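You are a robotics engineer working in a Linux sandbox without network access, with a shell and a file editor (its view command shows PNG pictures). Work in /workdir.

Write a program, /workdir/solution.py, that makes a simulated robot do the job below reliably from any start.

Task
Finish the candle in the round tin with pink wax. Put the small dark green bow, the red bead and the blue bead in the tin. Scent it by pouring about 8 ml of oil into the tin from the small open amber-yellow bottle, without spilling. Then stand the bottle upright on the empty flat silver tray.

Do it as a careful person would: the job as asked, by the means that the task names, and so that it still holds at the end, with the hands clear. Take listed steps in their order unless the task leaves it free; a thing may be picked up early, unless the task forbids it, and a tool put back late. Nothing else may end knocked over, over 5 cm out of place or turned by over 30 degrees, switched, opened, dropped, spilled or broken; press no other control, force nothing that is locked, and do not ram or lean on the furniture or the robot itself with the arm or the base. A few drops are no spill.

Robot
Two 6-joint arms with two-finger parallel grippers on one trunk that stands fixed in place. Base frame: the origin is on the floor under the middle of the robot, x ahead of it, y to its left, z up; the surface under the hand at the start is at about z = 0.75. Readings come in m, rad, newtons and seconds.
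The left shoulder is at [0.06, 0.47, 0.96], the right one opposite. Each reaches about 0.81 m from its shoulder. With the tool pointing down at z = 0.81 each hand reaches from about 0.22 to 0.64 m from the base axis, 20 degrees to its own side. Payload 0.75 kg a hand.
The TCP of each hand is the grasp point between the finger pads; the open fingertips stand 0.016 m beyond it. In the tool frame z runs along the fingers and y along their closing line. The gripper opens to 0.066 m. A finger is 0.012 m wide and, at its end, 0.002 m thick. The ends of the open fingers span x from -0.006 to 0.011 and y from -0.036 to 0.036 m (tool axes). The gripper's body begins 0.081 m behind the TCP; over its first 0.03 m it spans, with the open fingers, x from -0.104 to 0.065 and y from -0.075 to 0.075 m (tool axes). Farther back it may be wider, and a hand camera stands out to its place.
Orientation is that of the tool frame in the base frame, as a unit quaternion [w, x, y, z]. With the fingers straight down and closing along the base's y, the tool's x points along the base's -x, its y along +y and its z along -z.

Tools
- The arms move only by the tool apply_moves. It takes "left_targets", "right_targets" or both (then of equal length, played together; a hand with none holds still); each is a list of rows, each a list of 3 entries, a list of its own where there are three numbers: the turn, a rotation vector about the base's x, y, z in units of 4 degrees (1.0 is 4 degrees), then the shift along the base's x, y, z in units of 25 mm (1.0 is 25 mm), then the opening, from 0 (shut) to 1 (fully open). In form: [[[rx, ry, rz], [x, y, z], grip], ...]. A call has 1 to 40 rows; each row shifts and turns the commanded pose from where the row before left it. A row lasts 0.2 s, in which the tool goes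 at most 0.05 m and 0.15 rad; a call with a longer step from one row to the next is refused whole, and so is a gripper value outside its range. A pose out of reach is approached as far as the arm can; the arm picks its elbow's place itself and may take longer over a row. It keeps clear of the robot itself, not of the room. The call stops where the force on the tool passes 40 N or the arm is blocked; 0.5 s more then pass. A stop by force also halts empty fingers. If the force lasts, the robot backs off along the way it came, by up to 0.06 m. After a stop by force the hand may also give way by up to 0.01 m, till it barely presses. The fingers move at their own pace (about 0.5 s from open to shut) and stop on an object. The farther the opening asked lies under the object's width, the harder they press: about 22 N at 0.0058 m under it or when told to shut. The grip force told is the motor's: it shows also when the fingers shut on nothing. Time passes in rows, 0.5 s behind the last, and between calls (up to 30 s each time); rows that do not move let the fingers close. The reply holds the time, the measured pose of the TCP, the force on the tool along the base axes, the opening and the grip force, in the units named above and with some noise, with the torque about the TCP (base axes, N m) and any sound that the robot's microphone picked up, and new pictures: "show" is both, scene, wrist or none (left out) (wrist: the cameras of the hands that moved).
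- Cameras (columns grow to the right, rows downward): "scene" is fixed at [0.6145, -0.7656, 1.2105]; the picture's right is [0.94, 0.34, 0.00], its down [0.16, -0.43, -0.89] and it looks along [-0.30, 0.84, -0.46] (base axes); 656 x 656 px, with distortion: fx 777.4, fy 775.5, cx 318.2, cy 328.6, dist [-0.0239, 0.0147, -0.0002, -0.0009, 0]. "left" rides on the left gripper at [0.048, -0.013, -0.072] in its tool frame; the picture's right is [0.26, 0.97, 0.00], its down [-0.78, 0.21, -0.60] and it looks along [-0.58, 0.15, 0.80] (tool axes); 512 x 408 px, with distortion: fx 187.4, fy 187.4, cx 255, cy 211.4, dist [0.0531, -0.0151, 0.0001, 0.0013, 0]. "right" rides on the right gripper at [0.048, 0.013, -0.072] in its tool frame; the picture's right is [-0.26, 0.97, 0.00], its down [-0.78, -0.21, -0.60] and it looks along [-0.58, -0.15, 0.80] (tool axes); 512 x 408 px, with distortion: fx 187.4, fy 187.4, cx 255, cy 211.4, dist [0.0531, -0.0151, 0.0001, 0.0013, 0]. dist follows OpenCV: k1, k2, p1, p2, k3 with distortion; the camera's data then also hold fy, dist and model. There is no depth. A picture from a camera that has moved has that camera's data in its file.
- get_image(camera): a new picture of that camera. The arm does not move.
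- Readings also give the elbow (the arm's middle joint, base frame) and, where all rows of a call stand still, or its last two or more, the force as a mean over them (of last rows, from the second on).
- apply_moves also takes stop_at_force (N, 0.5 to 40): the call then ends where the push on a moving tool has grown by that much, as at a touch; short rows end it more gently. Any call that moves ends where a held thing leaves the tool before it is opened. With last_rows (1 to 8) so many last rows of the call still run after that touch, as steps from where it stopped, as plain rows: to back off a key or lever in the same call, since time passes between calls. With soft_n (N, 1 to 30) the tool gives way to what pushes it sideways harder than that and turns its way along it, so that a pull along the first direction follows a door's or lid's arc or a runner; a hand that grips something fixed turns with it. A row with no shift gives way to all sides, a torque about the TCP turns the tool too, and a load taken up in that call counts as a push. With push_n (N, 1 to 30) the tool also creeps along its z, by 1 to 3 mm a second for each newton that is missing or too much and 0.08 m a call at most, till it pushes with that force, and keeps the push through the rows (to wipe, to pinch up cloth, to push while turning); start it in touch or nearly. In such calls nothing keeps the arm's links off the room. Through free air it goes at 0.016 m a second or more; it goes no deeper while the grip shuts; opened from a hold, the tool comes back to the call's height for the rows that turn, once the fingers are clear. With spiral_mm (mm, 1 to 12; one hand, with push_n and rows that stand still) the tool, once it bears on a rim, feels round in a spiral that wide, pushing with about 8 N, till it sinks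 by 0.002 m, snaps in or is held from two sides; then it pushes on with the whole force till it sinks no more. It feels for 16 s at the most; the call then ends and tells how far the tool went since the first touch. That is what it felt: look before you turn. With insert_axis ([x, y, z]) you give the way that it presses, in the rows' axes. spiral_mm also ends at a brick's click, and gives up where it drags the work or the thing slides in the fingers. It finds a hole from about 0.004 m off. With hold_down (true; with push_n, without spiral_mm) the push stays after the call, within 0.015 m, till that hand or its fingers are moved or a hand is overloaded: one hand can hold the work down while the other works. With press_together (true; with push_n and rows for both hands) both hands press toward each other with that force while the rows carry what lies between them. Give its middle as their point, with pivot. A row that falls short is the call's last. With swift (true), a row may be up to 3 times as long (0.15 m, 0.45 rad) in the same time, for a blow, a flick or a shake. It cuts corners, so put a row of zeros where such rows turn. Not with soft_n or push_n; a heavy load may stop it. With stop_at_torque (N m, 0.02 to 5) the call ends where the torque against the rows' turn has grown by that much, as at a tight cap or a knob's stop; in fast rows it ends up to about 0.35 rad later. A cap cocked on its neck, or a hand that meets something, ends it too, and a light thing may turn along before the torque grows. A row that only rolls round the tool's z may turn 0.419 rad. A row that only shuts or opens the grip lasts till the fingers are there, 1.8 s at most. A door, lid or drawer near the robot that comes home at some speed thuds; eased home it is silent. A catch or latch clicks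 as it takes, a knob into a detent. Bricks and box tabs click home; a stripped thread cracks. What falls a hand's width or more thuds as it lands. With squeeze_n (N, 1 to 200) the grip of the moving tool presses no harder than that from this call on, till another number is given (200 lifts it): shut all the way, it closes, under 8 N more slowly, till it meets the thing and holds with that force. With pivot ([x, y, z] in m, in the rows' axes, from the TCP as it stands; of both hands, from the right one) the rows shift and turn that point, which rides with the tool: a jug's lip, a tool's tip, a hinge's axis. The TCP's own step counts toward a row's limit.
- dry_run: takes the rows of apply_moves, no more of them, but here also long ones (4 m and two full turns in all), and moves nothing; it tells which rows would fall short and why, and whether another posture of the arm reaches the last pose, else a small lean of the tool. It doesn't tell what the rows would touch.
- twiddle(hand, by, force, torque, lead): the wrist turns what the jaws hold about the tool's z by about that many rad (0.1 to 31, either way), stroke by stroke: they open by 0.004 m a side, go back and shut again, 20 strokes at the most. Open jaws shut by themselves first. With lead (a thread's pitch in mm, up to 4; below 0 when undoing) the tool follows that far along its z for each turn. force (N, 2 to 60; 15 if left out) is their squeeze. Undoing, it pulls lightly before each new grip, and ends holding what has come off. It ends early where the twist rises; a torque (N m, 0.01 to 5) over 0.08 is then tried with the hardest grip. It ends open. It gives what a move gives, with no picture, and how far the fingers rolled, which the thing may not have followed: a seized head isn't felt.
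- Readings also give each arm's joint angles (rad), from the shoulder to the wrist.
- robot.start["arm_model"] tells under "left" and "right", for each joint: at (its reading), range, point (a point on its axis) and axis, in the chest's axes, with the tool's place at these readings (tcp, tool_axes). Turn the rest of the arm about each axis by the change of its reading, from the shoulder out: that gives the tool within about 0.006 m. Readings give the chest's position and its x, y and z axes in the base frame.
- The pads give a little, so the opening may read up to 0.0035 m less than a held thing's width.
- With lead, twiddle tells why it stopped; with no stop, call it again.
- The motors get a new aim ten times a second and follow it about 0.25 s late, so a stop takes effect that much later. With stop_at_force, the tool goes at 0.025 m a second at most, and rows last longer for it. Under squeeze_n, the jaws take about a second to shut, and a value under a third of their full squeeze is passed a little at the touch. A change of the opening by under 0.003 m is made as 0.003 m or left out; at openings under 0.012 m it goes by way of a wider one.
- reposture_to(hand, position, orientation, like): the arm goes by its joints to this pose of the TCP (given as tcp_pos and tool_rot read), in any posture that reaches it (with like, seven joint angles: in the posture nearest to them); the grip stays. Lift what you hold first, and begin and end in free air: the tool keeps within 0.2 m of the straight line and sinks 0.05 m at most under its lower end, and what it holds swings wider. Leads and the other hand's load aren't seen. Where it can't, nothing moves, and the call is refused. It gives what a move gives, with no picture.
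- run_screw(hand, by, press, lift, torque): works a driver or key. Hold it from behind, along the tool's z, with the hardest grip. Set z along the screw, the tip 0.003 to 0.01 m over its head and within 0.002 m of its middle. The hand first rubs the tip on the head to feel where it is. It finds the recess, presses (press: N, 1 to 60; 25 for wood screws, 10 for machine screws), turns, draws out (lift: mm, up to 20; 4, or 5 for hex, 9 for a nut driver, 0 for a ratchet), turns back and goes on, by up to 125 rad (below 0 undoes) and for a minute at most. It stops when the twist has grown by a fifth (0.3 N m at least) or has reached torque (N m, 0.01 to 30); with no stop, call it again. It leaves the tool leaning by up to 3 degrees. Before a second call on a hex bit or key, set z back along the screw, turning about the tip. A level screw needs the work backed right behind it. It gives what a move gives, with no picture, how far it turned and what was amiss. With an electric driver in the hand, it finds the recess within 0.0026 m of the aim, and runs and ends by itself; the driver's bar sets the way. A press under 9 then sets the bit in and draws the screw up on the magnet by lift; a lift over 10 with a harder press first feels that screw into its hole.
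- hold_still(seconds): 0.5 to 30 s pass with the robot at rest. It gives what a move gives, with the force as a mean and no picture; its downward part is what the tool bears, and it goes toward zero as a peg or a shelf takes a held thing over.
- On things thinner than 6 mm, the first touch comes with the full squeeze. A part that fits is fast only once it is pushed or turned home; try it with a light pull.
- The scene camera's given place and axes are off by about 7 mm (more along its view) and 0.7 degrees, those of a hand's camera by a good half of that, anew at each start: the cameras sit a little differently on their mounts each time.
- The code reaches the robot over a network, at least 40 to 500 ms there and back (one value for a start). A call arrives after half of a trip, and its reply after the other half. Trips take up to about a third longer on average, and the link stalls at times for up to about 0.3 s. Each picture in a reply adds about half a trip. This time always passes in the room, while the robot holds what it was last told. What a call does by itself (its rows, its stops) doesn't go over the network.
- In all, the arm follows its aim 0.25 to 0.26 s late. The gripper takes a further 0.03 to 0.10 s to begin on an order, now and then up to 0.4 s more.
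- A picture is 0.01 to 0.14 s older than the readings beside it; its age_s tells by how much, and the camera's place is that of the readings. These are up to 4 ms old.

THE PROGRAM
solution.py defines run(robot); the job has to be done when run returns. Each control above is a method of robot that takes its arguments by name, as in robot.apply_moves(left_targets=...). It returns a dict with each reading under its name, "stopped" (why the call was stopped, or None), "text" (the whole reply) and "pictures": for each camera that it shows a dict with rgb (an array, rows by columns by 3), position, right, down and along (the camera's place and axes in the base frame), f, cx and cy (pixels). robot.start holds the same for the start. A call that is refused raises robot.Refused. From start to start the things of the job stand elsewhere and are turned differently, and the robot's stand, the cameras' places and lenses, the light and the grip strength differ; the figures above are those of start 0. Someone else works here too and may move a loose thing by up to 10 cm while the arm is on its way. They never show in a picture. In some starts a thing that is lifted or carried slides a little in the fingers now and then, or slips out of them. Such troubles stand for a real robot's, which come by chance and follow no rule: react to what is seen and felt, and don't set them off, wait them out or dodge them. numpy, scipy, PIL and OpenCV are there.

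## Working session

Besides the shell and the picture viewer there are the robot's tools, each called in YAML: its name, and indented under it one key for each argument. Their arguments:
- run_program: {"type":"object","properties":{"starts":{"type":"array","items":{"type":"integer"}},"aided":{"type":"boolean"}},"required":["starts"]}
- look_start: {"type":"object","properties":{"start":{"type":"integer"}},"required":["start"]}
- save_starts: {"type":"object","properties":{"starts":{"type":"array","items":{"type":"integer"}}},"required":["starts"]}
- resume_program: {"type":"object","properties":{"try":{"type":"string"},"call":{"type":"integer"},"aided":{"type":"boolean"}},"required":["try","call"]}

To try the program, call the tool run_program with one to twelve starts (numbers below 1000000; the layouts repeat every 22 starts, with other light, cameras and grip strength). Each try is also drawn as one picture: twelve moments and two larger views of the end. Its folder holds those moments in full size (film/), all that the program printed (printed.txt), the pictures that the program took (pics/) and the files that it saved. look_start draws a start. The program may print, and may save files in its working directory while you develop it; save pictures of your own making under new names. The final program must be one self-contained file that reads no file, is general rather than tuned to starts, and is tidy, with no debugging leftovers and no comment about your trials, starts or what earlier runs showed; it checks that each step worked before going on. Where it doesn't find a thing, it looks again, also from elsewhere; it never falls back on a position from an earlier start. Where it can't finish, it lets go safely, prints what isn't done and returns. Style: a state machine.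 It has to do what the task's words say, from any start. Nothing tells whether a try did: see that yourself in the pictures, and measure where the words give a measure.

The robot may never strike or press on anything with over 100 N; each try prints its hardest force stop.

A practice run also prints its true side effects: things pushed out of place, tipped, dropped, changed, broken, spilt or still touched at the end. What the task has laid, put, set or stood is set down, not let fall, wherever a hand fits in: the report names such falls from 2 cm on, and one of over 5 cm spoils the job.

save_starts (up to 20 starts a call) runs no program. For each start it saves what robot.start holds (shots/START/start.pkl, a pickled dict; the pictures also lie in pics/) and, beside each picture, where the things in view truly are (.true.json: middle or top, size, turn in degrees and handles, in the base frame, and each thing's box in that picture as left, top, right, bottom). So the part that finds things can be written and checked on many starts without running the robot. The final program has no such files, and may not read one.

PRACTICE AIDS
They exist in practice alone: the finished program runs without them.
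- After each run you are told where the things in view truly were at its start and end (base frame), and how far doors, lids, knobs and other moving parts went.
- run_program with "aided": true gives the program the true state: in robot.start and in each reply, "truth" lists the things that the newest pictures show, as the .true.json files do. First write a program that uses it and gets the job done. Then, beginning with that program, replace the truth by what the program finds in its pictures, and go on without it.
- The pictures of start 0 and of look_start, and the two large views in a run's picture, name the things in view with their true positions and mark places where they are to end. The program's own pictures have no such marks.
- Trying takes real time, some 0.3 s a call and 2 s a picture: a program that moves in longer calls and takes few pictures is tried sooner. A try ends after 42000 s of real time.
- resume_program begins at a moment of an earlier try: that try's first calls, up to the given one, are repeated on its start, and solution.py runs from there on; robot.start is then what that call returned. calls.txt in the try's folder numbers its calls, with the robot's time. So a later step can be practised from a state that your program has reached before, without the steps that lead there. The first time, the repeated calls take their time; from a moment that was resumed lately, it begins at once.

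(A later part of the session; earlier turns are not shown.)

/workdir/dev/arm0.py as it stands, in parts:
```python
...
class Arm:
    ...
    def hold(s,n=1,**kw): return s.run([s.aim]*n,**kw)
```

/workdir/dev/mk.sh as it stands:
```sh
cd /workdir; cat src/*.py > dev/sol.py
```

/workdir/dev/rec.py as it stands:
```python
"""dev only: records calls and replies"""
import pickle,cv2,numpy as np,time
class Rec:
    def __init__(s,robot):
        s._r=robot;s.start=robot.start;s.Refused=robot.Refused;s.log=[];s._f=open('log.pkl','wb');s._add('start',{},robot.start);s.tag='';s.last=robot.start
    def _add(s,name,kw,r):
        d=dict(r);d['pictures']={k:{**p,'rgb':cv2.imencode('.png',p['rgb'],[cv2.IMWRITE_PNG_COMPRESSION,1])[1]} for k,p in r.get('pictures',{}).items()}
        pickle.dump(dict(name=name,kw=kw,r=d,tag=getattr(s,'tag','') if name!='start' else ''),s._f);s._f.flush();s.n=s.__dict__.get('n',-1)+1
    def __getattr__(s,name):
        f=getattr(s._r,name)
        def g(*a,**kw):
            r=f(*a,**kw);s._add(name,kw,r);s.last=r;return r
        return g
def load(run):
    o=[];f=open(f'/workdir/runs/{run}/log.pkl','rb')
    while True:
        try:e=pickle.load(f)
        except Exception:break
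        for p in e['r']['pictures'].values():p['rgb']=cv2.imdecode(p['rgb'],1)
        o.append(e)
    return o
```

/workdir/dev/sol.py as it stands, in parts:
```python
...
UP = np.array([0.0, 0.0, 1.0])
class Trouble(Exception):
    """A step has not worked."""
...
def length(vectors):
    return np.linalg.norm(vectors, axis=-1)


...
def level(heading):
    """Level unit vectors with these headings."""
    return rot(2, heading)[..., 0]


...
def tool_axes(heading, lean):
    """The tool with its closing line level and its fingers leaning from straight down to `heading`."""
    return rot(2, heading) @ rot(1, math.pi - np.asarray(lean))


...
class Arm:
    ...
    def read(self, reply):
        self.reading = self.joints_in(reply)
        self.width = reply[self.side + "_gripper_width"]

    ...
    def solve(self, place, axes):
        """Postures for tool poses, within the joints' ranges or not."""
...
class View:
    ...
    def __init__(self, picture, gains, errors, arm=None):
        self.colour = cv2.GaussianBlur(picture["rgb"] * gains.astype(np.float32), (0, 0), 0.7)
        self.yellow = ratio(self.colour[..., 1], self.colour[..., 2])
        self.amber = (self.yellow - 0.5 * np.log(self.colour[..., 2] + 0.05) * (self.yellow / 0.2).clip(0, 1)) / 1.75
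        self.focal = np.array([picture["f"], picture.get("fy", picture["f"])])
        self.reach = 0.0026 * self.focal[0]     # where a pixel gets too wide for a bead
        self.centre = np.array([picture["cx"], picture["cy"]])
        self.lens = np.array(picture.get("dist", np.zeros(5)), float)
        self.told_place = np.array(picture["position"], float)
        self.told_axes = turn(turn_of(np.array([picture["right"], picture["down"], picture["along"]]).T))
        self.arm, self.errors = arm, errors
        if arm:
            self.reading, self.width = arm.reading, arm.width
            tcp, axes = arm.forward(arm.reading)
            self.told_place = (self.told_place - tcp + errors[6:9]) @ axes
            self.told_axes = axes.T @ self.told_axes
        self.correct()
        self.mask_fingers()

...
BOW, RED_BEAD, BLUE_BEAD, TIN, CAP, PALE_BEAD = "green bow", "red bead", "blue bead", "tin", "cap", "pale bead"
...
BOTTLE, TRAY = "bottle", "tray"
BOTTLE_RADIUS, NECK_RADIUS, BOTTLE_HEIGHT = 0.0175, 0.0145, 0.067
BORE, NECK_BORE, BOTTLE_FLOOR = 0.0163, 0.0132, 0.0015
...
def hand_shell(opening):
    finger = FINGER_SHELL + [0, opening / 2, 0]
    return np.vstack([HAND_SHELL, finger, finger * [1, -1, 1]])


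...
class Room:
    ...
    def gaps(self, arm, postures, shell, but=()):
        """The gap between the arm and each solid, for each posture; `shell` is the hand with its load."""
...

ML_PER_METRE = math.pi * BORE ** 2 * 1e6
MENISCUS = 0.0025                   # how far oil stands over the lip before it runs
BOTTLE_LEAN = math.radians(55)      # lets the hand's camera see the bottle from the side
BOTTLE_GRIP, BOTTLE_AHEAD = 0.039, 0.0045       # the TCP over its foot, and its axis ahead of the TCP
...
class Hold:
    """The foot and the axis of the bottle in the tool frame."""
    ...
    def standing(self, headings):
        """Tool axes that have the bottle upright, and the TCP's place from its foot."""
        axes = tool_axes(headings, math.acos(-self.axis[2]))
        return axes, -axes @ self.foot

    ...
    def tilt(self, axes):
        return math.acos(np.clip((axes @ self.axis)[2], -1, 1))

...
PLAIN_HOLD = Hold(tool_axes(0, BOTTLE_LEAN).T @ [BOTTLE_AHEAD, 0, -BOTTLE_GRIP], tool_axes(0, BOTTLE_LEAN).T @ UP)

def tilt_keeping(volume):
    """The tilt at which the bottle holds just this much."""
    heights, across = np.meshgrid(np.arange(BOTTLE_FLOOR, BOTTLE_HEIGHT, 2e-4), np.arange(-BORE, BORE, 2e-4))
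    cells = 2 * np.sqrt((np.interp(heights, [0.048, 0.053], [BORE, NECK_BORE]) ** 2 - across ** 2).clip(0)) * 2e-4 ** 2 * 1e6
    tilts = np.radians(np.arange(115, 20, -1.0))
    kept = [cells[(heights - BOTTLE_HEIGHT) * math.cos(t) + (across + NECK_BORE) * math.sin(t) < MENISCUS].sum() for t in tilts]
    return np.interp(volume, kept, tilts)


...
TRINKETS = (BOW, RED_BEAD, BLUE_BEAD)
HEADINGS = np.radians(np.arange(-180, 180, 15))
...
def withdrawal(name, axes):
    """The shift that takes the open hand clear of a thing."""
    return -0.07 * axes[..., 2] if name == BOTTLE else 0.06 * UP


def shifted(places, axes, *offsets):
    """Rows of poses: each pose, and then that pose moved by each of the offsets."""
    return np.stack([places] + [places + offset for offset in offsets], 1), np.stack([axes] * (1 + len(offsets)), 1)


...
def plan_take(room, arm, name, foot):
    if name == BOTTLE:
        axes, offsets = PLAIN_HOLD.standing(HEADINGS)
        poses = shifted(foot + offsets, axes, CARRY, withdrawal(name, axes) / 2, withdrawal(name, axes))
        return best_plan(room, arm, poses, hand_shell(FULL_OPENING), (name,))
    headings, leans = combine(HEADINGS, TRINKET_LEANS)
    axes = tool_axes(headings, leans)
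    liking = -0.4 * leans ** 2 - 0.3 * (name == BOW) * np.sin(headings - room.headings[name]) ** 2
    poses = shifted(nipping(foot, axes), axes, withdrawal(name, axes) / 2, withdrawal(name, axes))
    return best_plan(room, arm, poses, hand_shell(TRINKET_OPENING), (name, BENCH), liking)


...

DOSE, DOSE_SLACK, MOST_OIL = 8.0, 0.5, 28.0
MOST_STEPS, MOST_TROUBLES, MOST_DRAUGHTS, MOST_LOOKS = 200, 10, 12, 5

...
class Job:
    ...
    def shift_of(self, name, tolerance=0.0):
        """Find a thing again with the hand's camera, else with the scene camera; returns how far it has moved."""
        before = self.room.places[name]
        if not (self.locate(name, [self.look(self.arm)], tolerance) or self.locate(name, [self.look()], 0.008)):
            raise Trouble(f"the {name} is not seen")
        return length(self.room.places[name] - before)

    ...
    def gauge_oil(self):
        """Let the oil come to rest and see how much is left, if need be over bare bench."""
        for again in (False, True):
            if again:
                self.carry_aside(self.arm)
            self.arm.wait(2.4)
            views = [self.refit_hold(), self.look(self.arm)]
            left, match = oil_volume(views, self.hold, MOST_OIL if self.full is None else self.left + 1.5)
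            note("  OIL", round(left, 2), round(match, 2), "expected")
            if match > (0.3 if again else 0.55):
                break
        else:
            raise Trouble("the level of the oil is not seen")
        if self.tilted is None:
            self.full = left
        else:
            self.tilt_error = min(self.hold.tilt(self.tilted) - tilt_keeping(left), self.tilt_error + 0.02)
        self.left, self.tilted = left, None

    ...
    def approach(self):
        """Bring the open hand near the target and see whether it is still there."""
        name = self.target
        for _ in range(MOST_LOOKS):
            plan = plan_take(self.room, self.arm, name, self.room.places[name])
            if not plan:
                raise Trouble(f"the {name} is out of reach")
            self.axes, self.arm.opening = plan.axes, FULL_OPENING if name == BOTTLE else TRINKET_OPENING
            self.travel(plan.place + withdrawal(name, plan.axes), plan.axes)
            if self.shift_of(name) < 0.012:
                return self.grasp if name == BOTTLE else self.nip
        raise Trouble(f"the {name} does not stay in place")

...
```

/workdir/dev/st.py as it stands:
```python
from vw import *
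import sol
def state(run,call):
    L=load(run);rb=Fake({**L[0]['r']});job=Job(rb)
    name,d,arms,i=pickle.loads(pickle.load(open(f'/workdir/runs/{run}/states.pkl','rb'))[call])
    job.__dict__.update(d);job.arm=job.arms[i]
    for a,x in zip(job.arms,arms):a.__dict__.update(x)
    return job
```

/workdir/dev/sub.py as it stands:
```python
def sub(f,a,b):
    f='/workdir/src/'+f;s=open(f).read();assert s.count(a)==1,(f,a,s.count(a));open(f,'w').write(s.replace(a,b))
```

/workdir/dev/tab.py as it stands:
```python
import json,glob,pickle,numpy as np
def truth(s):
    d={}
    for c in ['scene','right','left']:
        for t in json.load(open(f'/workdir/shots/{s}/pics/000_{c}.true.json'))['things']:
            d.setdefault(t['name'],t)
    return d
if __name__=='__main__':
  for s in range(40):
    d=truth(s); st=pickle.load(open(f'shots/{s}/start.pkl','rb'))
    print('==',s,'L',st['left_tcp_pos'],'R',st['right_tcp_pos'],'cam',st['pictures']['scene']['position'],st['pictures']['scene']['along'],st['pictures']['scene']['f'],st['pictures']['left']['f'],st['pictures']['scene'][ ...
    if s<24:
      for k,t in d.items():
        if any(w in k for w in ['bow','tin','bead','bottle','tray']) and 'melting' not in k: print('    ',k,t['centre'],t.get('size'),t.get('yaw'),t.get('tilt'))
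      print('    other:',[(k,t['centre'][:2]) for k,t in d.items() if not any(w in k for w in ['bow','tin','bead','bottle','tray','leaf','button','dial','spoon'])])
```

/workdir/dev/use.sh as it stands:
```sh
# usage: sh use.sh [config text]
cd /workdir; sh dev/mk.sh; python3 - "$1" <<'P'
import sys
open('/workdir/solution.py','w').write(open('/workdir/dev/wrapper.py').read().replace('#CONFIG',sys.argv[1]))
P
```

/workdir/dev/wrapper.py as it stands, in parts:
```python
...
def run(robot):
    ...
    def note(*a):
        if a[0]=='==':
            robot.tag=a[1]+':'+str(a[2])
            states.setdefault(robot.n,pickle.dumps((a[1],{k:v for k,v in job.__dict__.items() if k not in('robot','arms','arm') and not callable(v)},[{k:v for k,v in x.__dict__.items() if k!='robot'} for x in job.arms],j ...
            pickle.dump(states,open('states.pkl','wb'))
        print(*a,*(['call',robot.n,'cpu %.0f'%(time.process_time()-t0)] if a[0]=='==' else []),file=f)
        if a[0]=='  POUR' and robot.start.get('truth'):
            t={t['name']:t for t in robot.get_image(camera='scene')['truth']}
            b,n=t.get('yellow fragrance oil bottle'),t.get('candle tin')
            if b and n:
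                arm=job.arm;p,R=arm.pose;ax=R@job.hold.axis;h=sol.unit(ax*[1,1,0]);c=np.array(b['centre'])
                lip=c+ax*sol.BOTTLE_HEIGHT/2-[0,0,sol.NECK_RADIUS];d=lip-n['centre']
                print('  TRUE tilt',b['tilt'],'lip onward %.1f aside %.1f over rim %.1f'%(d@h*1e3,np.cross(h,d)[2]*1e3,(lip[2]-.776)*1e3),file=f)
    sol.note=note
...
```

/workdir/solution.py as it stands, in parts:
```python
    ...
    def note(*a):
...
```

```bash
cd /workdir/dev; sh mk.sh; cat vw.py | head -40; cat > cover.py <<'E'
from st import *
import glob,os,sys
rooms={}
for d in sorted(glob.glob('/workdir/runs/01[23578]_*')):
    if not os.path.exists(d+'/states.pkl'):continue
    run=os.path.basename(d);k=int(run.split('start')[1])%22
    if k in rooms:continue
    S=pickle.load(open(d+'/states.pkl','rb'))
    for c in sorted(S):
        if pickle.loads(S[c])[0]=='choose':
            try:
                j=state(run,c)
                if not hasattr(j.room,'whim'):j.room.whim=np.zeros(3)
                if TIN in j.room.places: rooms[k]=j
            except Exception as e:print(run,e)
            break
print(sorted(rooms))
def plain(lean):
    return Hold(tool_axes(0, lean).T @ [BOTTLE_AHEAD, 0, -BOTTLE_GRIP], tool_axes(0, lean).T @ UP)
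if __name__=='__main__':
  for k in sorted(rooms):
    j=rooms[k];r=j.room
    for n in TRINKETS:r.places.pop(n,None)
    out=[]
    for lean in (30,40,50,55,62,70):
        sol.PLAIN_HOLD=plain(math.radians(lean))
        out.append([sol.plan_take(r,a,BOTTLE,r.places[BOTTLE]).score for a in j.arms])
    print(k,r.places[BOTTLE][:2].round(3),np.array(out).T.round(2).tolist())
E
python3 cover.py
```

```text
"""views of a full run with the errors that the run itself found"""
from off import *
import sol,re
sol.note=lambda *a:None
np.set_printoptions(precision=2)
def run_views(run):
    arms,V,T=views_of(run)
    t=open(f'/workdir/runs/{run}/out.txt').read();m=re.search(r'errors (\[.*?\]) (\[.*?\])(?: (\[.*?\]))?',t,re.S)
    E=[np.array(g.strip('[]').split(),float)*1e-3 for g in m.groups() if g]
    arms['right'].errors[:]=E[0];arms['left'].errors[:]=E[1]
    if len(E)>2:[v for v in V if v.cam=='scene'][0].errors[:]=E[2]
    for v in V:v.correct();v.mask_fingers()
    return arms,V,T
def crop(v,X,half=40,size=240,gain=1.2):
    c=v.project(np.asarray(X,float));M=np.array([[size/2/half,0,0],[0,size/2/half,0]]);M[:,2]=size/2-M[0,0]*c
    im=cv2.warpAffine(u8(v.colour*gain),M,(size,size),flags=cv2.INTER_CUBIC)
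    def dots(P,col=(0,255,0)):
        for u in v.project(np.asarray(P,float).reshape(-1,3)):
            u=M[0,0]*u+M[:,2]
            if np.abs(u).max()<1e4:cv2.circle(im,tuple((u*16).astype(int).tolist()),18,col,-1,cv2.LINE_AA,4)
    return im,dots
def label(im,t):cv2.putText(im,t,(3,12),0,.42,(0,0,0),3);cv2.putText(im,t,(3,12),0,.42,(255,255,255),1);return im
[0, 1, 2, 4, 5, 6, 10, 11, 12, 14, 15, 16, 17, 18, 19, 20, 21]
0 [ 0.4  -0.03] [[0.96, 0.94, 0.92, 0.92, 0.67, -inf], [0.95, 0.95, 0.93, 0.91, 0.67, -inf]]
1 [ 0.48 -0.01] [[0.95, 0.95, 0.91, 0.76, 0.68, -inf], [0.95, 0.94, 0.93, 0.86, 0.66, -inf]]
2 [0.48 0.04] [[0.82, 0.92, 0.89, 0.85, 0.64, -inf], [0.95, 0.95, 0.93, 0.92, 0.65, -inf]]
4 [0.56 0.04] [[-inf, -inf, -0.04, 0.09, 0.2, -inf], [-inf, -inf, -inf, -inf, -inf, -inf]]
5 [ 0.57 -0.01] [[-inf, 0.39, 0.25, 0.16, 0.18, -inf], [-inf, -inf, -inf, -inf, -inf, -inf]]
6 [0.39 0.08] [[0.95, 0.95, 0.93, 0.91, 0.66, -inf], [0.95, 0.92, 0.85, 0.75, 0.43, -inf]]
10 [0.45 0.1 ] [[-inf, 0.78, 0.8, 0.81, 0.55, -inf], [0.95, 0.93, 0.92, 0.92, 0.68, -inf]]
11 [0.46 0.14] [[-inf, -inf, -inf, -0.01, -0.08, -inf], [0.95, 0.93, 0.92, 0.92, 0.67, -inf]]
12 [ 0.57 -0.01] [[-inf, 0.64, 0.6, 0.52, 0.49, -inf], [-inf, -inf, -inf, -inf, -inf, -inf]]
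14 [ 0.33 -0.01] [[0.95, 0.92, 0.82, 0.69, 0.17, -inf], [0.96, 0.93, 0.91, 0.82, 0.67, -inf]]
15 [0.57 0.09] [[-inf, -inf, -inf, -inf, -inf, -inf], [0.57, 0.87, 0.93, 0.85, 0.67, -inf]]
16 [ 0.37 -0.  ] [[0.96, 0.94, 0.67, 0.65, 0.47, -inf], [0.96, 0.93, 0.89, 0.64, -inf, -inf]]
17 [ 0.57 -0.06] [[0.88, 0.93, 0.88, 0.88, 0.66, -inf], [-inf, -inf, -inf, -inf, -inf, -inf]]
18 [0.45 0.04] [[0.94, 0.94, 0.9, 0.88, 0.61, -inf], [0.95, 0.94, 0.92, 0.92, 0.68, -inf]]
19 [ 0.5  -0.04] [[0.95, 0.95, 0.93, 0.92, 0.68, -inf], [0.34, 0.87, 0.8, 0.8, 0.61, -inf]]
20 [0.52 0.04] [[-inf, 0.77, 0.72, 0.62, 0.51, -inf], [0.94, 0.95, 0.92, 0.92, 0.67, -inf]]
21 [ 0.55 -0.01] [[0.68, 0.9, 0.6, 0.51, 0.42, -inf], [-inf, -inf, 0.44, 0.56, 0.47, -inf]]
```

```bash
cd /workdir/dev; cat > cover2.py <<'E'
from cover import *
for k,foot in ((4,None),(4,(.574,.043)),(5,None)):
    j=rooms[k];r=j.room
    for n in TRINKETS:r.places.pop(n,None)
    f=r.places[BOTTLE] if foot is None else np.r_[foot,TABLE]
    print('layout',k,f,'tin',r.places[TIN],'pot',r.places[POT],np.degrees(r.headings[POT]))
    for a in j.arms:
      for h in range(-90,120,10):
        axes,off=PLAIN_HOLD.standing(np.radians([h]))
        P,A=shifted(f+off,axes,CARRY,withdrawal(BOTTLE,axes)/2,withdrawal(BOTTLE,axes))
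        q=a.solve(P[0],A[0])
        if q[:,2].min()<.3:continue
        g=r.gaps(a,q,hand_shell(FULL_OPENING),(BOTTLE,))
        print(a.side,h,'elbow',q[:,2].round(2),'wrist',q[:,4].round(2),'roll',q[:,3].round(1),'gap',(g.min()*1e3).round(0),g.min(0).argmin())
E
python3 cover2.py
```

```text
[0, 1, 2, 4, 5, 6, 10, 11, 12, 14, 15, 16, 17, 18, 19, 20, 21]
layout 4 [0.56 0.04 0.75] tin [ 0.54 -0.05  0.75] pot [0.7  0.07 0.88] 170.0
right 10 elbow [0.65 0.68 0.9  1.07] wrist [0.75 0.78 0.73 0.74] roll [-1.  -1.  -1.1 -1.2] gap -3.0 3
right 20 elbow [0.87 0.89 1.09 1.26] wrist [0.52 0.55 0.51 0.52] roll [-1.1 -1.  -1.2 -1.3] gap -1.0 3
right 30 elbow [0.98 1.01 1.2  1.38] wrist [0.31 0.35 0.3  0.31] roll [-1.1 -0.9 -1.3 -1.5] gap 9.0 3
right 40 elbow [1.04 1.06 1.26 1.43] wrist [0.13 0.19 0.1  0.11] roll [-0.8 -0.5 -1.4 -1.9] gap 3.0 6
right 50 elbow [1.04 1.06 1.26 1.43] wrist [0.13 0.19 0.1  0.11] roll [0.8 0.5 1.4 1.9] gap 9.0 6
right 60 elbow [0.99 1.01 1.2  1.38] wrist [0.31 0.35 0.3  0.31] roll [1.1 0.9 1.3 1.5] gap 0.0 6
right 70 elbow [0.87 0.89 1.09 1.26] wrist [0.52 0.55 0.51 0.52] roll [1.1 1.  1.2 1.3] gap 1.0 6
right 80 elbow [0.65 0.69 0.9  1.07] wrist [0.74 0.78 0.73 0.74] roll [1.  1.  1.1 1.2] gap -3.0 2
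left -90 elbow [0.96 0.98 1.08 1.17] wrist [0.92 0.95 0.94 0.98] roll [-1.1 -1.1 -1.2 -1.1] gap -38.0 2
left -80 elbow [1.15 1.17 1.28 1.39] wrist [0.72 0.74 0.74 0.77] roll [-1.3 -1.2 -1.3 -1.3] gap -27.0 2
left -70 elbow [1.29 1.31 1.43 1.56] wrist [0.53 0.55 0.56 0.58] roll [-1.5 -1.3 -1.5 -1.5] gap -18.0 2
left -60 elbow [1.38 1.4  1.54 1.67] wrist [0.36 0.36 0.38 0.41] roll [-1.7 -1.5 -1.8 -1.8] gap -10.0 2
left -50 elbow [1.44 1.45 1.6  1.74] wrist [0.21 0.17 0.24 0.27] roll [-2.2 -1.8 -2.3 -2.3] gap -7.0 3
left -40 elbow [1.45 1.47 1.61 1.76] wrist [0.14 0.06 0.18 0.22] roll [3.  2.7 3.  3. ] gap -5.0 3
left -30 elbow [1.43 1.44 1.59 1.73] wrist [0.24 0.21 0.27 0.3 ] roll [2.  1.7 2.1 2.2] gap -3.0 3
left -20 elbow [1.36 1.38 1.52 1.65] wrist [0.4  0.4  0.42 0.45] roll [1.6 1.4 1.7 1.7] gap -3.0 3
left -10 elbow [1.26 1.28 1.4  1.52] wrist [0.57 0.59 0.6  0.63] roll [1.4 1.3 1.4 1.5] gap -3.0 3
left 0 elbow [1.11 1.13 1.24 1.35] wrist [0.76 0.79 0.79 0.82] roll [1.2 1.2 1.3 1.3] gap -3.0 3
left 10 elbow [0.91 0.93 1.02 1.11] wrist [0.97 1.   0.99 1.03] roll [1.1 1.1 1.1 1.1] gap -3.0 3
left 20 elbow [0.57 0.61 0.69 0.77] wrist [1.21 1.24 1.23 1.27] roll [1. 1. 1. 1.] gap -1.0 3
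layout 4 [0.57 0.04 0.75] tin [ 0.54 -0.05  0.75] pot [0.7  0.07 0.88] 170.0
right 10 elbow [0.42 0.47 0.78 0.98] wrist [0.81 0.83 0.75 0.75] roll [-0.9 -0.9 -1.  -1.1] gap -3.0 3
right 20 elbow [0.73 0.76 0.99 1.18] wrist [0.55 0.58 0.52 0.52] roll [-1.  -0.9 -1.1 -1.2] gap -3.0 3
right 30 elbow [0.87 0.89 1.11 1.3 ] wrist [0.34 0.38 0.31 0.3 ] roll [-0.9 -0.8 -1.2 -1.4] gap -1.0 3
right 40 elbow [0.93 0.95 1.17 1.36] wrist [0.17 0.24 0.11 0.1 ] roll [-0.5 -0.4 -1.  -1.6] gap 2.0 2
right 50 elbow [0.93 0.95 1.17 1.36] wrist [0.18 0.24 0.12 0.11] roll [0.6 0.4 1.  1.5] gap -3.0 2
right 60 elbow [0.86 0.89 1.11 1.29] wrist [0.35 0.39 0.32 0.32] roll [0.9 0.8 1.2 1.4] gap -8.0 2
right 70 elbow [0.72 0.75 0.98 1.17] wrist [0.56 0.6  0.53 0.53] roll [1.  0.9 1.1 1.2] gap -11.0 2
right 80 elbow [0.37 0.44 0.76 0.96] wrist [0.83 0.86 0.76 0.76] roll [0.9 0.9 1.  1.1] gap -17.0 2
left -90 elbow [0.88 0.91 1.01 1.1 ] wrist [0.95 0.98 0.97 1.01] roll [-1.1 -1.1 -1.1 -1.1] gap -46.0 2
left -80 elbow [1.09 1.11 1.23 1.34] wrist [0.74 0.77 0.77 0.8 ] roll [-1.2 -1.2 -1.3 -1.3] gap -38.0 2
left -70 elbow [1.24 1.26 1.39 1.51] wrist [0.55 0.57 0.58 0.6 ] roll [-1.4 -1.3 -1.4 -1.5] gap -30.0 2
left -60 elbow [1.34 1.36 1.5  1.63] wrist [0.37 0.38 0.4  0.42] roll [-1.6 -1.4 -1.7 -1.8] gap -22.0 2
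left -50 elbow [1.4  1.42 1.56 1.71] wrist [0.21 0.19 0.24 0.27] roll [-2.  -1.6 -2.2 -2.2] gap -14.0 2
left -40 elbow [1.42 1.44 1.58 1.73] wrist [0.12 0.04 0.17 0.2 ] roll [3.1 3.1 3.1 3.1] gap -10.0 2
left -30 elbow [1.4  1.42 1.56 1.71] wrist [0.21 0.19 0.25 0.27] roll [2.  1.6 2.2 2.2] gap -6.0 2
left -20 elbow [1.34 1.36 1.5  1.63] wrist [0.38 0.38 0.4  0.43] roll [1.6 1.4 1.7 1.7] gap -3.0 3
left -10 elbow [1.24 1.26 1.39 1.51] wrist [0.55 0.57 0.58 0.6 ] roll [1.4 1.3 1.4 1.5] gap -3.0 3
left 0 elbow [1.09 1.11 1.23 1.34] wrist [0.75 0.77 0.77 0.8 ] roll [1.2 1.2 1.3 1.3] gap -3.0 3
left 10 elbow [0.88 0.91 1.01 1.1 ] wrist [0.95 0.98 0.98 1.01] roll [1.1 1.1 1.1 1.1] gap -3.0 3
left 20 elbow [0.52 0.57 0.67 0.75] wrist [1.2  1.23 1.22 1.25] roll [1. 1. 1. 1.] gap -3.0 3
layout 5 [ 0.57 -0.01  0.75] tin [ 0.56 -0.1   0.75] pot [0.71 0.03 0.88] 173.0
right -10 elbow [0.31 0.41 0.63 0.78] wrist [1.12 1.14 1.09 1.1 ] roll [-1. -1. -1. -1.] gap -3.0 3
right 0 elbow [0.78 0.81 0.97 1.1 ] wrist [0.83 0.86 0.84 0.86] roll [-1.1 -1.  -1.1 -1.2] gap -3.0 3
right 10 elbow [0.99 1.01 1.17 1.31] wrist [0.61 0.64 0.63 0.65] roll [-1.2 -1.1 -1.3 -1.3] gap -3.0 3
right 20 elbow [1.12 1.14 1.3  1.46] wrist [0.41 0.44 0.43 0.45] roll [-1.3 -1.2 -1.5 -1.5] gap -2.0 3
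right 30 elbow [1.2  1.22 1.39 1.54] wrist [0.22 0.24 0.24 0.26] roll [-1.5 -1.2 -1.7 -1.9] gap 2.0 3
right 40 elbow [1.23 1.25 1.42 1.58] wrist [0.04 0.07 0.09 0.13] roll [-2.1 -0.6 -2.7 -2.8] gap 9.0 6
right 50 elbow [1.22 1.24 1.41 1.57] wrist [0.15 0.17 0.17 0.2 ] roll [1.6 1.1 1.9 2.1] gap 7.0 6
right 60 elbow [1.16 1.18 1.34 1.5 ] wrist [0.34 0.36 0.35 0.37] roll [1.4 1.2 1.5 1.6] gap 5.0 2
right 70 elbow [1.05 1.07 1.23 1.37] wrist [0.54 0.56 0.55 0.57] roll [1.3 1.1 1.3 1.4] gap 1.0 2
right 80 elbow [0.88 0.9  1.05 1.19] wrist [0.75 0.78 0.75 0.78] roll [1.1 1.1 1.2 1.2] gap -4.0 2
right 90 elbow [0.58 0.62 0.79 0.92] wrist [0.99 1.02 0.98 1.  ] roll [1.  1.  1.1 1.1] gap -12.0 2
left -90 elbow [0.45 0.51 0.72 0.88] wrist [1.   1.03 0.98 0.99] roll [-1.  -1.  -1.  -1.1] gap -38.0 2
left -80 elbow [0.81 0.84 1.01 1.15] wrist [0.74 0.77 0.74 0.76] roll [-1.1 -1.  -1.2 -1.2] gap -29.0 2
left -70 elbow [0.99 1.02 1.18 1.34] wrist [0.53 0.55 0.53 0.55] roll [-1.2 -1.1 -1.3 -1.4] gap -20.0 2
left -60 elbow [1.1  1.13 1.3  1.46] wrist [0.33 0.35 0.33 0.35] roll [-1.3 -1.1 -1.5 -1.6] gap -12.0 2
left -50 elbow [1.16 1.18 1.36 1.52] wrist [0.13 0.16 0.15 0.17] roll [-1.4 -0.9 -1.9 -2.1] gap -3.0 2
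left -40 elbow [1.17 1.19 1.37 1.53] wrist [0.06 0.1  0.08 0.12] roll [1.4 0.6 2.3 2.6] gap -5.0 3
left -30 elbow [1.13 1.16 1.33 1.49] wrist [0.25 0.27 0.25 0.27] roll [1.4 1.1 1.6 1.8] gap -3.0 3
left -20 elbow [1.05 1.07 1.24 1.39] wrist [0.44 0.47 0.45 0.47] roll [1.3 1.1 1.4 1.5] gap -3.0 3
left -10 elbow [0.9  0.92 1.09 1.24] wrist [0.65 0.68 0.65 0.67] roll [1.1 1.1 1.2 1.3] gap -3.0 3
left 0 elbow [0.64 0.68 0.86 1.01] wrist [0.88 0.91 0.88 0.89] roll [1.  1.  1.1 1.1] gap -3.0 3
```

```bash
cd /workdir/dev; cat hist.py; cat off.py | head -30; for d in ../runs/01[2357]_*; do python3 - $d <<'E'
import sys,re
t=open(sys.argv[1]+'/out.txt').read()
for l in t.splitlines():
    m=re.match(r'\s+see (.*?) (scene|left|right) \[(.*?)\] moved \[(.*?)\]',l)
    if m:
        d=[float(x) for x in m[4].split()]
        if (d[0]**2+d[1]**2)**.5>22 and m[1]!='tray' or (d[0]**2+d[1]**2)**.5>35:print(sys.argv[1][8:],l)
E
done
```

```text
"""true motion of things through an aided run"""
from vw import *
run=sys.argv[1];L=load(run);last={}
for i,e in enumerate(L):
    for t in e['r'].get('truth') or []:
        k=[k for k,n in TN.items() if n==t['name']]
        if k and k[0] in sys.argv[2].split(','):
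            c=np.array(t['centre']);k=k[0]
            if k not in last or length(c-last[k])>.0015:print(i,e['tag'],k,c*1e3,t.get('tilt'));last[k]=c
import sys;sys.path.insert(0,'/workdir/dev')
from sol import *
from rec import load
from tab import truth
from plot import sheet
import glob,os,pickle,time
np.set_printoptions(precision=1,suppress=True,linewidth=190)
TN={BOW:'green resin bow',RED_BEAD:'red glass bead',BLUE_BEAD:'blue glass bead',TIN:'candle tin',CAP:'yellow fragrance oil bottle cap',PALE_BEAD:'white glass bead','bottle':'yellow fragrance oil bottle','tray':'cooling tray'}
class Fake:
    def __init__(s,start):s.start=start
def views_of(run,upto=None):
    L=load(run);rb=Fake(L[0]['r']);arms={s:Arm(rb,s) for s in('left','right')};G={k:white_balance(p['rgb']) for k,p in rb.start['pictures'].items()};se=np.zeros(6);V=[]
    for i,e in enumerate(L[:upto]):
        r=e['r']
        if 'left_joint angles' in r:
            for a in arms.values():a.read(r)
        for k,p in r['pictures'].items():
            v=View(p,G[k],arms[k].errors if k in arms else se,arms.get(k));v.cam=k;v.i=i;v.tag=e['tag'];v.truth=r.get('truth');V.append(v)
    s=int(run.split('start')[1]);T=truth(s%22);T={k:np.array(T[n]['centre']) for k,n in TN.items() if n in T}
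    return arms,V,T
RUNS=[os.path.basename(r) for r in sorted(glob.glob('/workdir/runs/00[78]*'))]
def calib(arms,V):calibrate(list(arms.values()),V)
def cached(run):
    arms,V,T=views_of(run);C=pickle.load(open('/workdir/dev/cal.pkl','rb'))[run]
    arms['left'].errors[:]=C[0];arms['right'].errors[:]=C[1];[v for v in V if v.cam=='scene'][0].errors[:]=C[2]
    for v in V:v.correct();v.mask_fingers()
    P={n:np.median([s.place for s in agreed([s for v in V for s in sightings(v,n) if s.on_wood>.6 and s.place[0]<.7],.005)[0]],0) for n in(RED_BEAD,CAP,TIN)}
    d=np.mean([P[n]-T[n] for n in P],0)*[1,1,0];T={k:t+d for k,t in T.items()};T['off']=T[CAP]*[1,1,0]-[.36,-.04,0]
    return arms,V,T
def u8(c):return (np.clip(c[...,::-1],0,1)*255).astype(np.uint8).copy()
015_start52   see bottle scene [565.95 -73.84] moved [16.85 16.99] 0.42
015_start53   see green bow right [290.35 -91.48] moved [-58.06  55.51] 2.0
017_start61   see bottle right [604.06 -53.49] moved [32.19  3.43] 0.48
017_start61   see bottle right [594.29 -51.68] moved [22.59  5.28] 0.51
017_start61   see bottle right [595.98 -52.8 ] moved [24.27  4.1 ] 0.55
017_start61   see bottle right [594.58 -53.04] moved [22.88  3.61] 0.52
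017_start61   see bottle right [608.78 -52.62] moved [35.72  4.01] 0.44
```

```bash
cd /workdir/dev; cat > cover3.py <<'E'
from cover import *
rng=np.random.default_rng(0);res=[]
for k in sorted(rooms):
    j=rooms[k];r=j.room
    for n in TRINKETS:r.places.pop(n,None)
    f0=r.places[BOTTLE].copy();n=0
    while n<15:
        f=f0+rng.uniform(.05,.1)*level(rng.uniform(0,6.3))
        if length(f[:2])>.6 or f[0]<.27 or length(f-r.places[TIN])<.07 or length(f-r.places[CAP])<.055 or length((f-r.places[POT])[:2])<.135:continue
        if (np.abs((f-r.places[TRAY])@rot(2,r.headings[TRAY]))[:2]<TRAY_HALF+.035).all():continue
        n+=1;out=[]
        for lean,step in ((55,15),(55,5),(40,5),(25,5),(63,5)):
            sol.PLAIN_HOLD=plain(math.radians(lean));sol.HEADINGS=np.radians(np.arange(-180,180,step))
            out.append(max(sol.plan_take(r,a,BOTTLE,f).score for a in j.arms))
        res.append(out)
        if out[0]<0.1:print(k,f[:2].round(3),np.round(out,2))
res=np.array(res);print(len(res),(res>-9).mean(0),(res.max(1)>-9).mean())
E
python3 cover3.py
```

```text
[0, 1, 2, 4, 5, 6, 10, 11, 12, 14, 15, 16, 17, 18, 19, 20, 21]
2 [0.56 0.05] [-0.11 -0.08  -inf  -inf  0.03]
2 [0.57 0.04] [-0.24 -0.24  -inf  -inf  0.01]
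2 [0.57 0.07] [-inf -inf -inf -inf -inf]
2 [0.57 0.07] [-inf -inf -inf -inf -inf]
10 [0.52 0.1 ] [0.09 0.09 -inf -inf 0.19]
12 [0.58 0.07] [-inf  0.3 -inf -inf -inf]
21 [0.55 0.07] [-0.14 -0.14  -inf  -inf  0.01]
255 [0.99 0.99 0.95 0.85 0.98] 0.9921568627450981
```

```bash
cd /workdir; for d in runs/01[578]_*; do echo -n "${d:5}: "; grep -E "OIL|POUR|TRUE" $d/out.txt | sed -E 's/ expected.*//; s/ from.*keep/ k/; s/ lip.*//; s/  OIL / /; s/  POUR / |/; s/  TRUE tilt /T/' | tr '\n' ' '; grep -h full $d/printed.txt | tr '\n' ' '; echo; done
```

```text
015_start52:  10.62 0.9  |[88.4  87.93  0.  ] k 6.62 T87  6.9 0.82  |[92.35 91.94 -0.42] k 2.83 T88  4.92 0.75  |[92.69 93.14 -0.21] k 2.73 T91  2.77 0.66 
015_start53:  10.77 0.8  |[88.23 88.3   0.  ] k 6.77 T88  6.6 0.9  |[92.17 92.17 -0.42] k 2.97 T92  3.45 0.79  |[92.75 92.69 -0.05] k 2.81 T93  2.46 0.72 
015_start54:  10.71 0.71  |[88.3  88.46  0.  ] k 6.71 T88  6.76 0.82  |[93.48 93.22  0.82] k 2.91 T92  3.45 0.58  |[93.18 93.29  0.29] k 2.74 T93  2.0 0.62 
015_start55:  10.75 0.9  |[88.25 87.82  0.  ] k 6.75 T89  5.03 0.61  |[91.08 90.57 -1.64] k 2.87 T87  6.18 0.67  |[92.15 91.49 -0.49] k 2.93 T89  5.15 0.84  |[92.69 91.86 -0.02] k 2.87 T91  2.67 0.84 
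015_start56:  10.79 0.85  |[88.22 87.72  0.  ] k 6.79 T87  6.49 0.86  |[91.76 91.62 -0.82] k 2.98 T91  3.59 0.76  |[93.06 92.71  0.29] k 2.83 T92  3.55 0.77  |[93.2  92.89  0.42] k 2.83 T93  3.32 0.77  |[93.34 93.1   0.55] k 2.82 T93  3.07 0.74 
015_start57:  11.47 0.88  |[87.53 87.34  0.  ] k 7.47 T88  6.66 0.95  |[89.29 89.23 -2.43] k 3.63 T90  4.75 0.89  |[89.64 89.7  -2.19] k 3.54 T92  3.81 0.77 
015_start58:  11.26 0.88  |[87.74 87.58  0.  ] k 7.26 T88  7.05 0.94  |[91.75 91.81 -0.2 ] k 3.45 T92  3.21 0.85 
015_start59:  10.85 0.94  |[88.16 88.    0.  ] k 6.85 T87  7.05 0.86  |[91.54 91.38 -0.93] k 3.06 T92  3.24 0.82 
017_start54:  10.69 0.93  |[88.33 88.23  0.  ] k 6.69 T87  7.32 0.82  |[92.48 92.59 -0.17] k 2.92 T92  3.58 0.74  |[93.88 93.85  0.97] k 2.73 T93  3.26 0.81  |[93.8  93.67  0.88] k 2.71 T93  3.31 0.61  |[94.01 93.5   1.09] k 2.72 T94  3.55 0.69  |[95.14 95.22  2.24] k 2.73 T95  3.46 0.45  0.89 0.61 
017_start55:  10.77 0.89  |[88.23 88.13  0.  ] k 6.77 T88  6.05 0.92  |[91.67 91.63 -0.96] k 2.94 T92  4.75 0.75  |[92.91 92.66  0.19] k 2.87 T92  2.31 0.66 
017_start60:  10.8 0.88  |[88.2  87.96  0.  ] k 6.8 T88  6.62 0.85  |[92.63 92.35  0.08] k 2.99 T92  3.68 0.8  |[93.63 93.6   0.88] k 2.85 T93  2.91 0.76 
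017_start61:  10.46 0.98  |[88.56 88.55  0.  ] k 6.46 T88  5.59 0.92  |[92.2  92.28 -0.87] k 2.62 T92  2.98 0.86  |[93.54 93.14  0.28] k 2.49 T91  3.16 0.91  |[92.66 92.44 -0.59] k 2.5 T92  2.97 0.88  |[92.99 93.1  -0.28] k 2.49 T93  2.07 0.85 
017_start62:  10.61 0.93  |[88.4  88.27  0.  ] k 6.61 T87  7.5 0.87  |[92.95 92.88  0.22] k 2.86 T92  3.33 0.82  |[93.85 93.86  0.84] k 2.65 T93  2.16 0.45  3.1 0.79 
017_start63:  10.74 0.88  |[88.27 87.88  0.  ] k 6.74 T88  6.46 0.84  |[91.85 91.63 -0.79] k 2.93 T92  3.2 0.75 
017_start64:  10.9 0.85  |[88.11 88.1   0.  ] k 6.9 T89  5.89 0.77  |[92.21 92.27 -0.28] k 3.05 T92  3.61 0.76  |[93.01 93.08  0.38] k 2.93 T93  2.7 0.73 
017_start65:  10.56 0.96  |[88.46 88.52  0.  ] k 6.56 T89  6.05 0.81  |[92.3  92.26 -0.61] k 2.73 T93  3.11 0.7  |[93.55 93.14  0.43] k 2.58 T93  2.38 0.65 
018_start44:  10.66 0.9  |[88.21 88.25  0.  ] k 6.8 T88  6.83 0.85  |[95.   94.92  0.28] k 1.6 T95  4.37 0.47  4.55 0.33 full 10.66 left [4.55 6.17 5.44] 
018_start45:  10.79 0.77  |[88.21 87.83  0.  ] k 6.8 T88  6.95 0.84  |[92.15 91.82  0.38] k 3.6 T91  5.29 0.83 full 10.79 left [5.29 5.38 5.4 ] 
018_start46:  10.8 0.8  |[88.21 88.03  0.  ] k 6.8 T88  6.39 0.88  |[90.01 89.62 -0.43] k 4.8 T89  6.14 0.87 full 10.80 left [6.14 5.88 5.61] 
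018_start48: 
018_start49:  10.78 0.9  |[88.21 88.36  0.  ] k 6.8 T88  6.25 0.94  |[91.17 90.95  0.14] k 4.2 T90  4.43 0.92 full 10.78 left [4.43 4.47 4.57] 
018_start50:  10.8 0.87  |[87.51 87.44  0.  ] k 7.5 T88  6.99 0.86  |[90.23 89.97 -0.01] k 5.0 T90  5.34 0.88  |[92.33 92.46  0.18] k 3.3 T92  4.55 0.59 full 10.80 left [4.55 3.07 3.05] 
018_start56:  10.69 0.9  |[88.21 88.06  0.  ] k 6.8 T87  7.29 0.82  |[93.14 93.23  0.6 ] k 3.0 T92  3.59 0.83 full 10.69 left [3.59 3.62 3.61] 
018_start58:  10.84 0.78  |[87.01 86.58  0.  ] k 8.0 T84  9.82 0.7 full 10.84 left [9.82 9.75 9.73] 
018_start59:  10.87 0.91  |[88.21 88.28  0.  ] k 6.8 T87  7.06 0.79  |[91.17 91.37 -0.23] k 3.9 T90  5.36 0.75 full 10.87 left [5.36 5.39 5.39] 
018_start62:  10.64 0.92  |[88.21 87.9   0.  ] k 6.8 T87  6.79 0.94  |[92.78 92.17  0.5 ] k 3.2 T91  4.27 0.86 full 10.64 left [4.27 4.19 4.11] 
018_start63:  10.92 0.83  |[88.21 88.41  0.  ] k 6.8 T88  6.83 0.88  |[93.42 93.61 -0.13] k 2.3 T93  2.23 0.49  3.37 0.82 full 10.92 left [3.37 3.3  3.36] 
018_start64:  10.91 0.84  |[88.21 88.17  0.  ] k 6.8 T89  6.25 0.91  |[93.07 92.82  0.12] k 2.7 T93  3.11 0.83 full 10.91 left [3.11 3.35 3.38] 
```

```bash
cd /workdir/dev; cat > /tmp/ed.py <<'E'
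from sub import sub
sub('h_oil.py','''ML_PER_METRE = math.pi * BORE ** 2 * 1e6
''','''ML_PER_METRE = 885                  # what the bottle's body holds for its height
''')
sub('h_oil.py','''def tilt_keeping(volume):
    """The tilt at which the bottle holds just this much."""
    heights, across = np.meshgrid(np.arange(BOTTLE_FLOOR, BOTTLE_HEIGHT, 2e-4), np.arange(-BORE, BORE, 2e-4))
    cells = 2 * np.sqrt((np.interp(heights, [0.048, 0.053], [BORE, NECK_BORE]) ** 2 - across ** 2).clip(0)) * 2e-4 ** 2 * 1e6
    tilts = np.radians(np.arange(115, 20, -1.0))
    kept = [cells[(heights - BOTTLE_HEIGHT) * math.cos(t) + (across + NECK_BORE) * math.sin(t) < MENISCUS].sum() for t in tilts]
    return np.interp(volume, kept, tilts)
''','''def kept_at(tilt):
    """How much the bottle can hold at this tilt."""
    step = 2e-4
    heights, across = np.meshgrid(np.arange(BOTTLE_FLOOR, BOTTLE_HEIGHT, step), np.arange(-BORE, BORE, step))
    chords = 2 * np.sqrt((np.interp(heights, [0.048, 0.053], [BORE, NECK_BORE]) ** 2 - across ** 2).clip(0))
    wet = (heights - BOTTLE_HEIGHT) * math.cos(tilt) + (across + NECK_BORE) * math.sin(tilt) < MENISCUS
    return chords[wet].sum() * step ** 2 / (math.pi * BORE ** 2) * ML_PER_METRE


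def tilt_keeping(volume):
    """The tilt at which the bottle holds just this much."""
    tilts = np.radians(np.arange(115, 20, -1.0))
    return np.interp(volume, [kept_at(tilt) for tilt in tilts], tilts)
''')
sub('j_job.py','DOSE, DOSE_SLACK, MOST_OIL = 8.0, 0.5, 28.0','DOSE, DOSE_SLACK, MOST_OIL = 8.0, 0.6, 30.0')
sub('j_job.py','''            if match > (0.3 if again else 0.55):
                break
        else:
            raise Trouble("the level of the oil is not seen")
        if self.tilted is None:
            self.full = left
        else:
            self.tilt_error = min(self.hold.tilt(self.tilted) - tilt_keeping(left), self.tilt_error + 0.02)
''','''            if match > CLEAR_LEVEL:
                break
        if self.tilted is None:
            if match < 0.3:
                raise Trouble("the level of the oil is not seen")
            self.full = left
        elif match > CLEAR_LEVEL:
            self.tilt_error = min(self.hold.tilt(self.tilted) - tilt_keeping(left), self.tilt_error + 0.02)
        else:       # a shallow puddle has no clear outline, so go by the tilt
            left = min(self.left, kept_at(self.hold.tilt(self.tilted) - self.tilt_error))
''')
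sub('j_job.py','''MOST_STEPS, MOST_TROUBLES''','''CLEAR_LEVEL = 0.65      # how well the oil's outline has to match for its level to be trusted
MOST_STEPS, MOST_TROUBLES''')
sub('j_job.py','''            if self.shift_of(name) < 0.012:
                return self.grasp if name == BOTTLE else self.nip''','''            if self.shift_of(name) < (0.02 if name == BOTTLE else 0.012):
                return self.grasp if name == BOTTLE else self.nip''')
sub('i_plan.py','''        axes, offsets = PLAIN_HOLD.standing(HEADINGS)
''','''        axes, offsets = PLAIN_HOLD.standing(np.radians(np.arange(-180, 180, 5)))
''')
sub('c_view.py','''        self.amber = (self.yellow - 0.5 * np.log(self.colour[..., 2] + 0.05) * (self.yellow / 0.2).clip(0, 1)) / 1.75
''','''        dark = -np.log(self.colour[..., 2] + 0.05)
        self.amber = (self.yellow + 0.5 * dark * (self.yellow / 0.2).clip(0, 1)) / 1.75     # yellow and dark at once
''')
E
python3 /tmp/ed.py; sh mk.sh; python3 -c "
from sol import *
import time
t=time.time();print([round(math.degrees(tilt_keeping(v)),2) for v in (11.4,7.4,3.4,2)],time.time()-t,kept_at(math.radians(92)))"; sh use.sh ""
```

```text
Traceback (most recent call last):
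  File "/tmp/ed.py", line 1, in <module>
    from sub import sub
ModuleNotFoundError: No module named 'sub'
Traceback (most recent call last):
  File "<string>", line 4, in <module>
    t=time.time();print([round(math.degrees(tilt_keeping(v)),2) for v in (11.4,7.4,3.4,2)],time.time()-t,kept_at(math.radians(92)))
                                                                                                         ^^^^^^^
NameError: name 'kept_at' is not defined
```

```bash
cd /workdir/dev; PYTHONPATH=. python3 /tmp/ed.py; sh mk.sh; python3 -c "
from sol import *
import time
t=time.time();print([round(math.degrees(tilt_keeping(v)),2) for v in (11.4,7.4,3.4,2)],time.time()-t,kept_at(math.radians(92)))"; sh use.sh ""; cat brief.py; cat > final.py <<'E'
"""src -> self-contained solution.py"""
import glob,re,ast
t=''.join(open(f).read() for f in sorted(glob.glob('/workdir/src/*.py')))
t=''.join(l for l in t.splitlines(True) if not re.match(r'\s*note\(',l))
assert 'note(' not in t
ast.parse(t)
open('/workdir/dev/final_solution.py','w').write(t)
print(len(t.splitlines()),'lines; longest',max(map(len,t.splitlines())))
E
python3 final.py
```

```text
[84.46, 88.02, 92.27, 94.2] 0.32412147521972656 3.6112118695670388
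import sys,glob,re
for d in sorted(glob.glob('/workdir/runs/%s_*'%sys.argv[1]),key=lambda d:int(d.split('start')[1])):
    print('---',d.split('/')[-1],'layout',int(d.split('start')[1])%22)
    L=open(d+'/out.txt').read().split('\n')
    print(' '.join(l.split()[1][:4]+(l.split()[-5][0].upper() if l.split()[1]=='approach' else '') for l in L if l.startswith('==')))
    for l in L:
        if re.match(r'TROUBLE|  TRUE',l):print(l[:200])
        elif l.startswith('  OIL'):print(l.split('expected')[0],end='')
        elif l.startswith('  POUR'):print(l.split('lip')[0],end='')
    print()
1461 lines; longest 139
```

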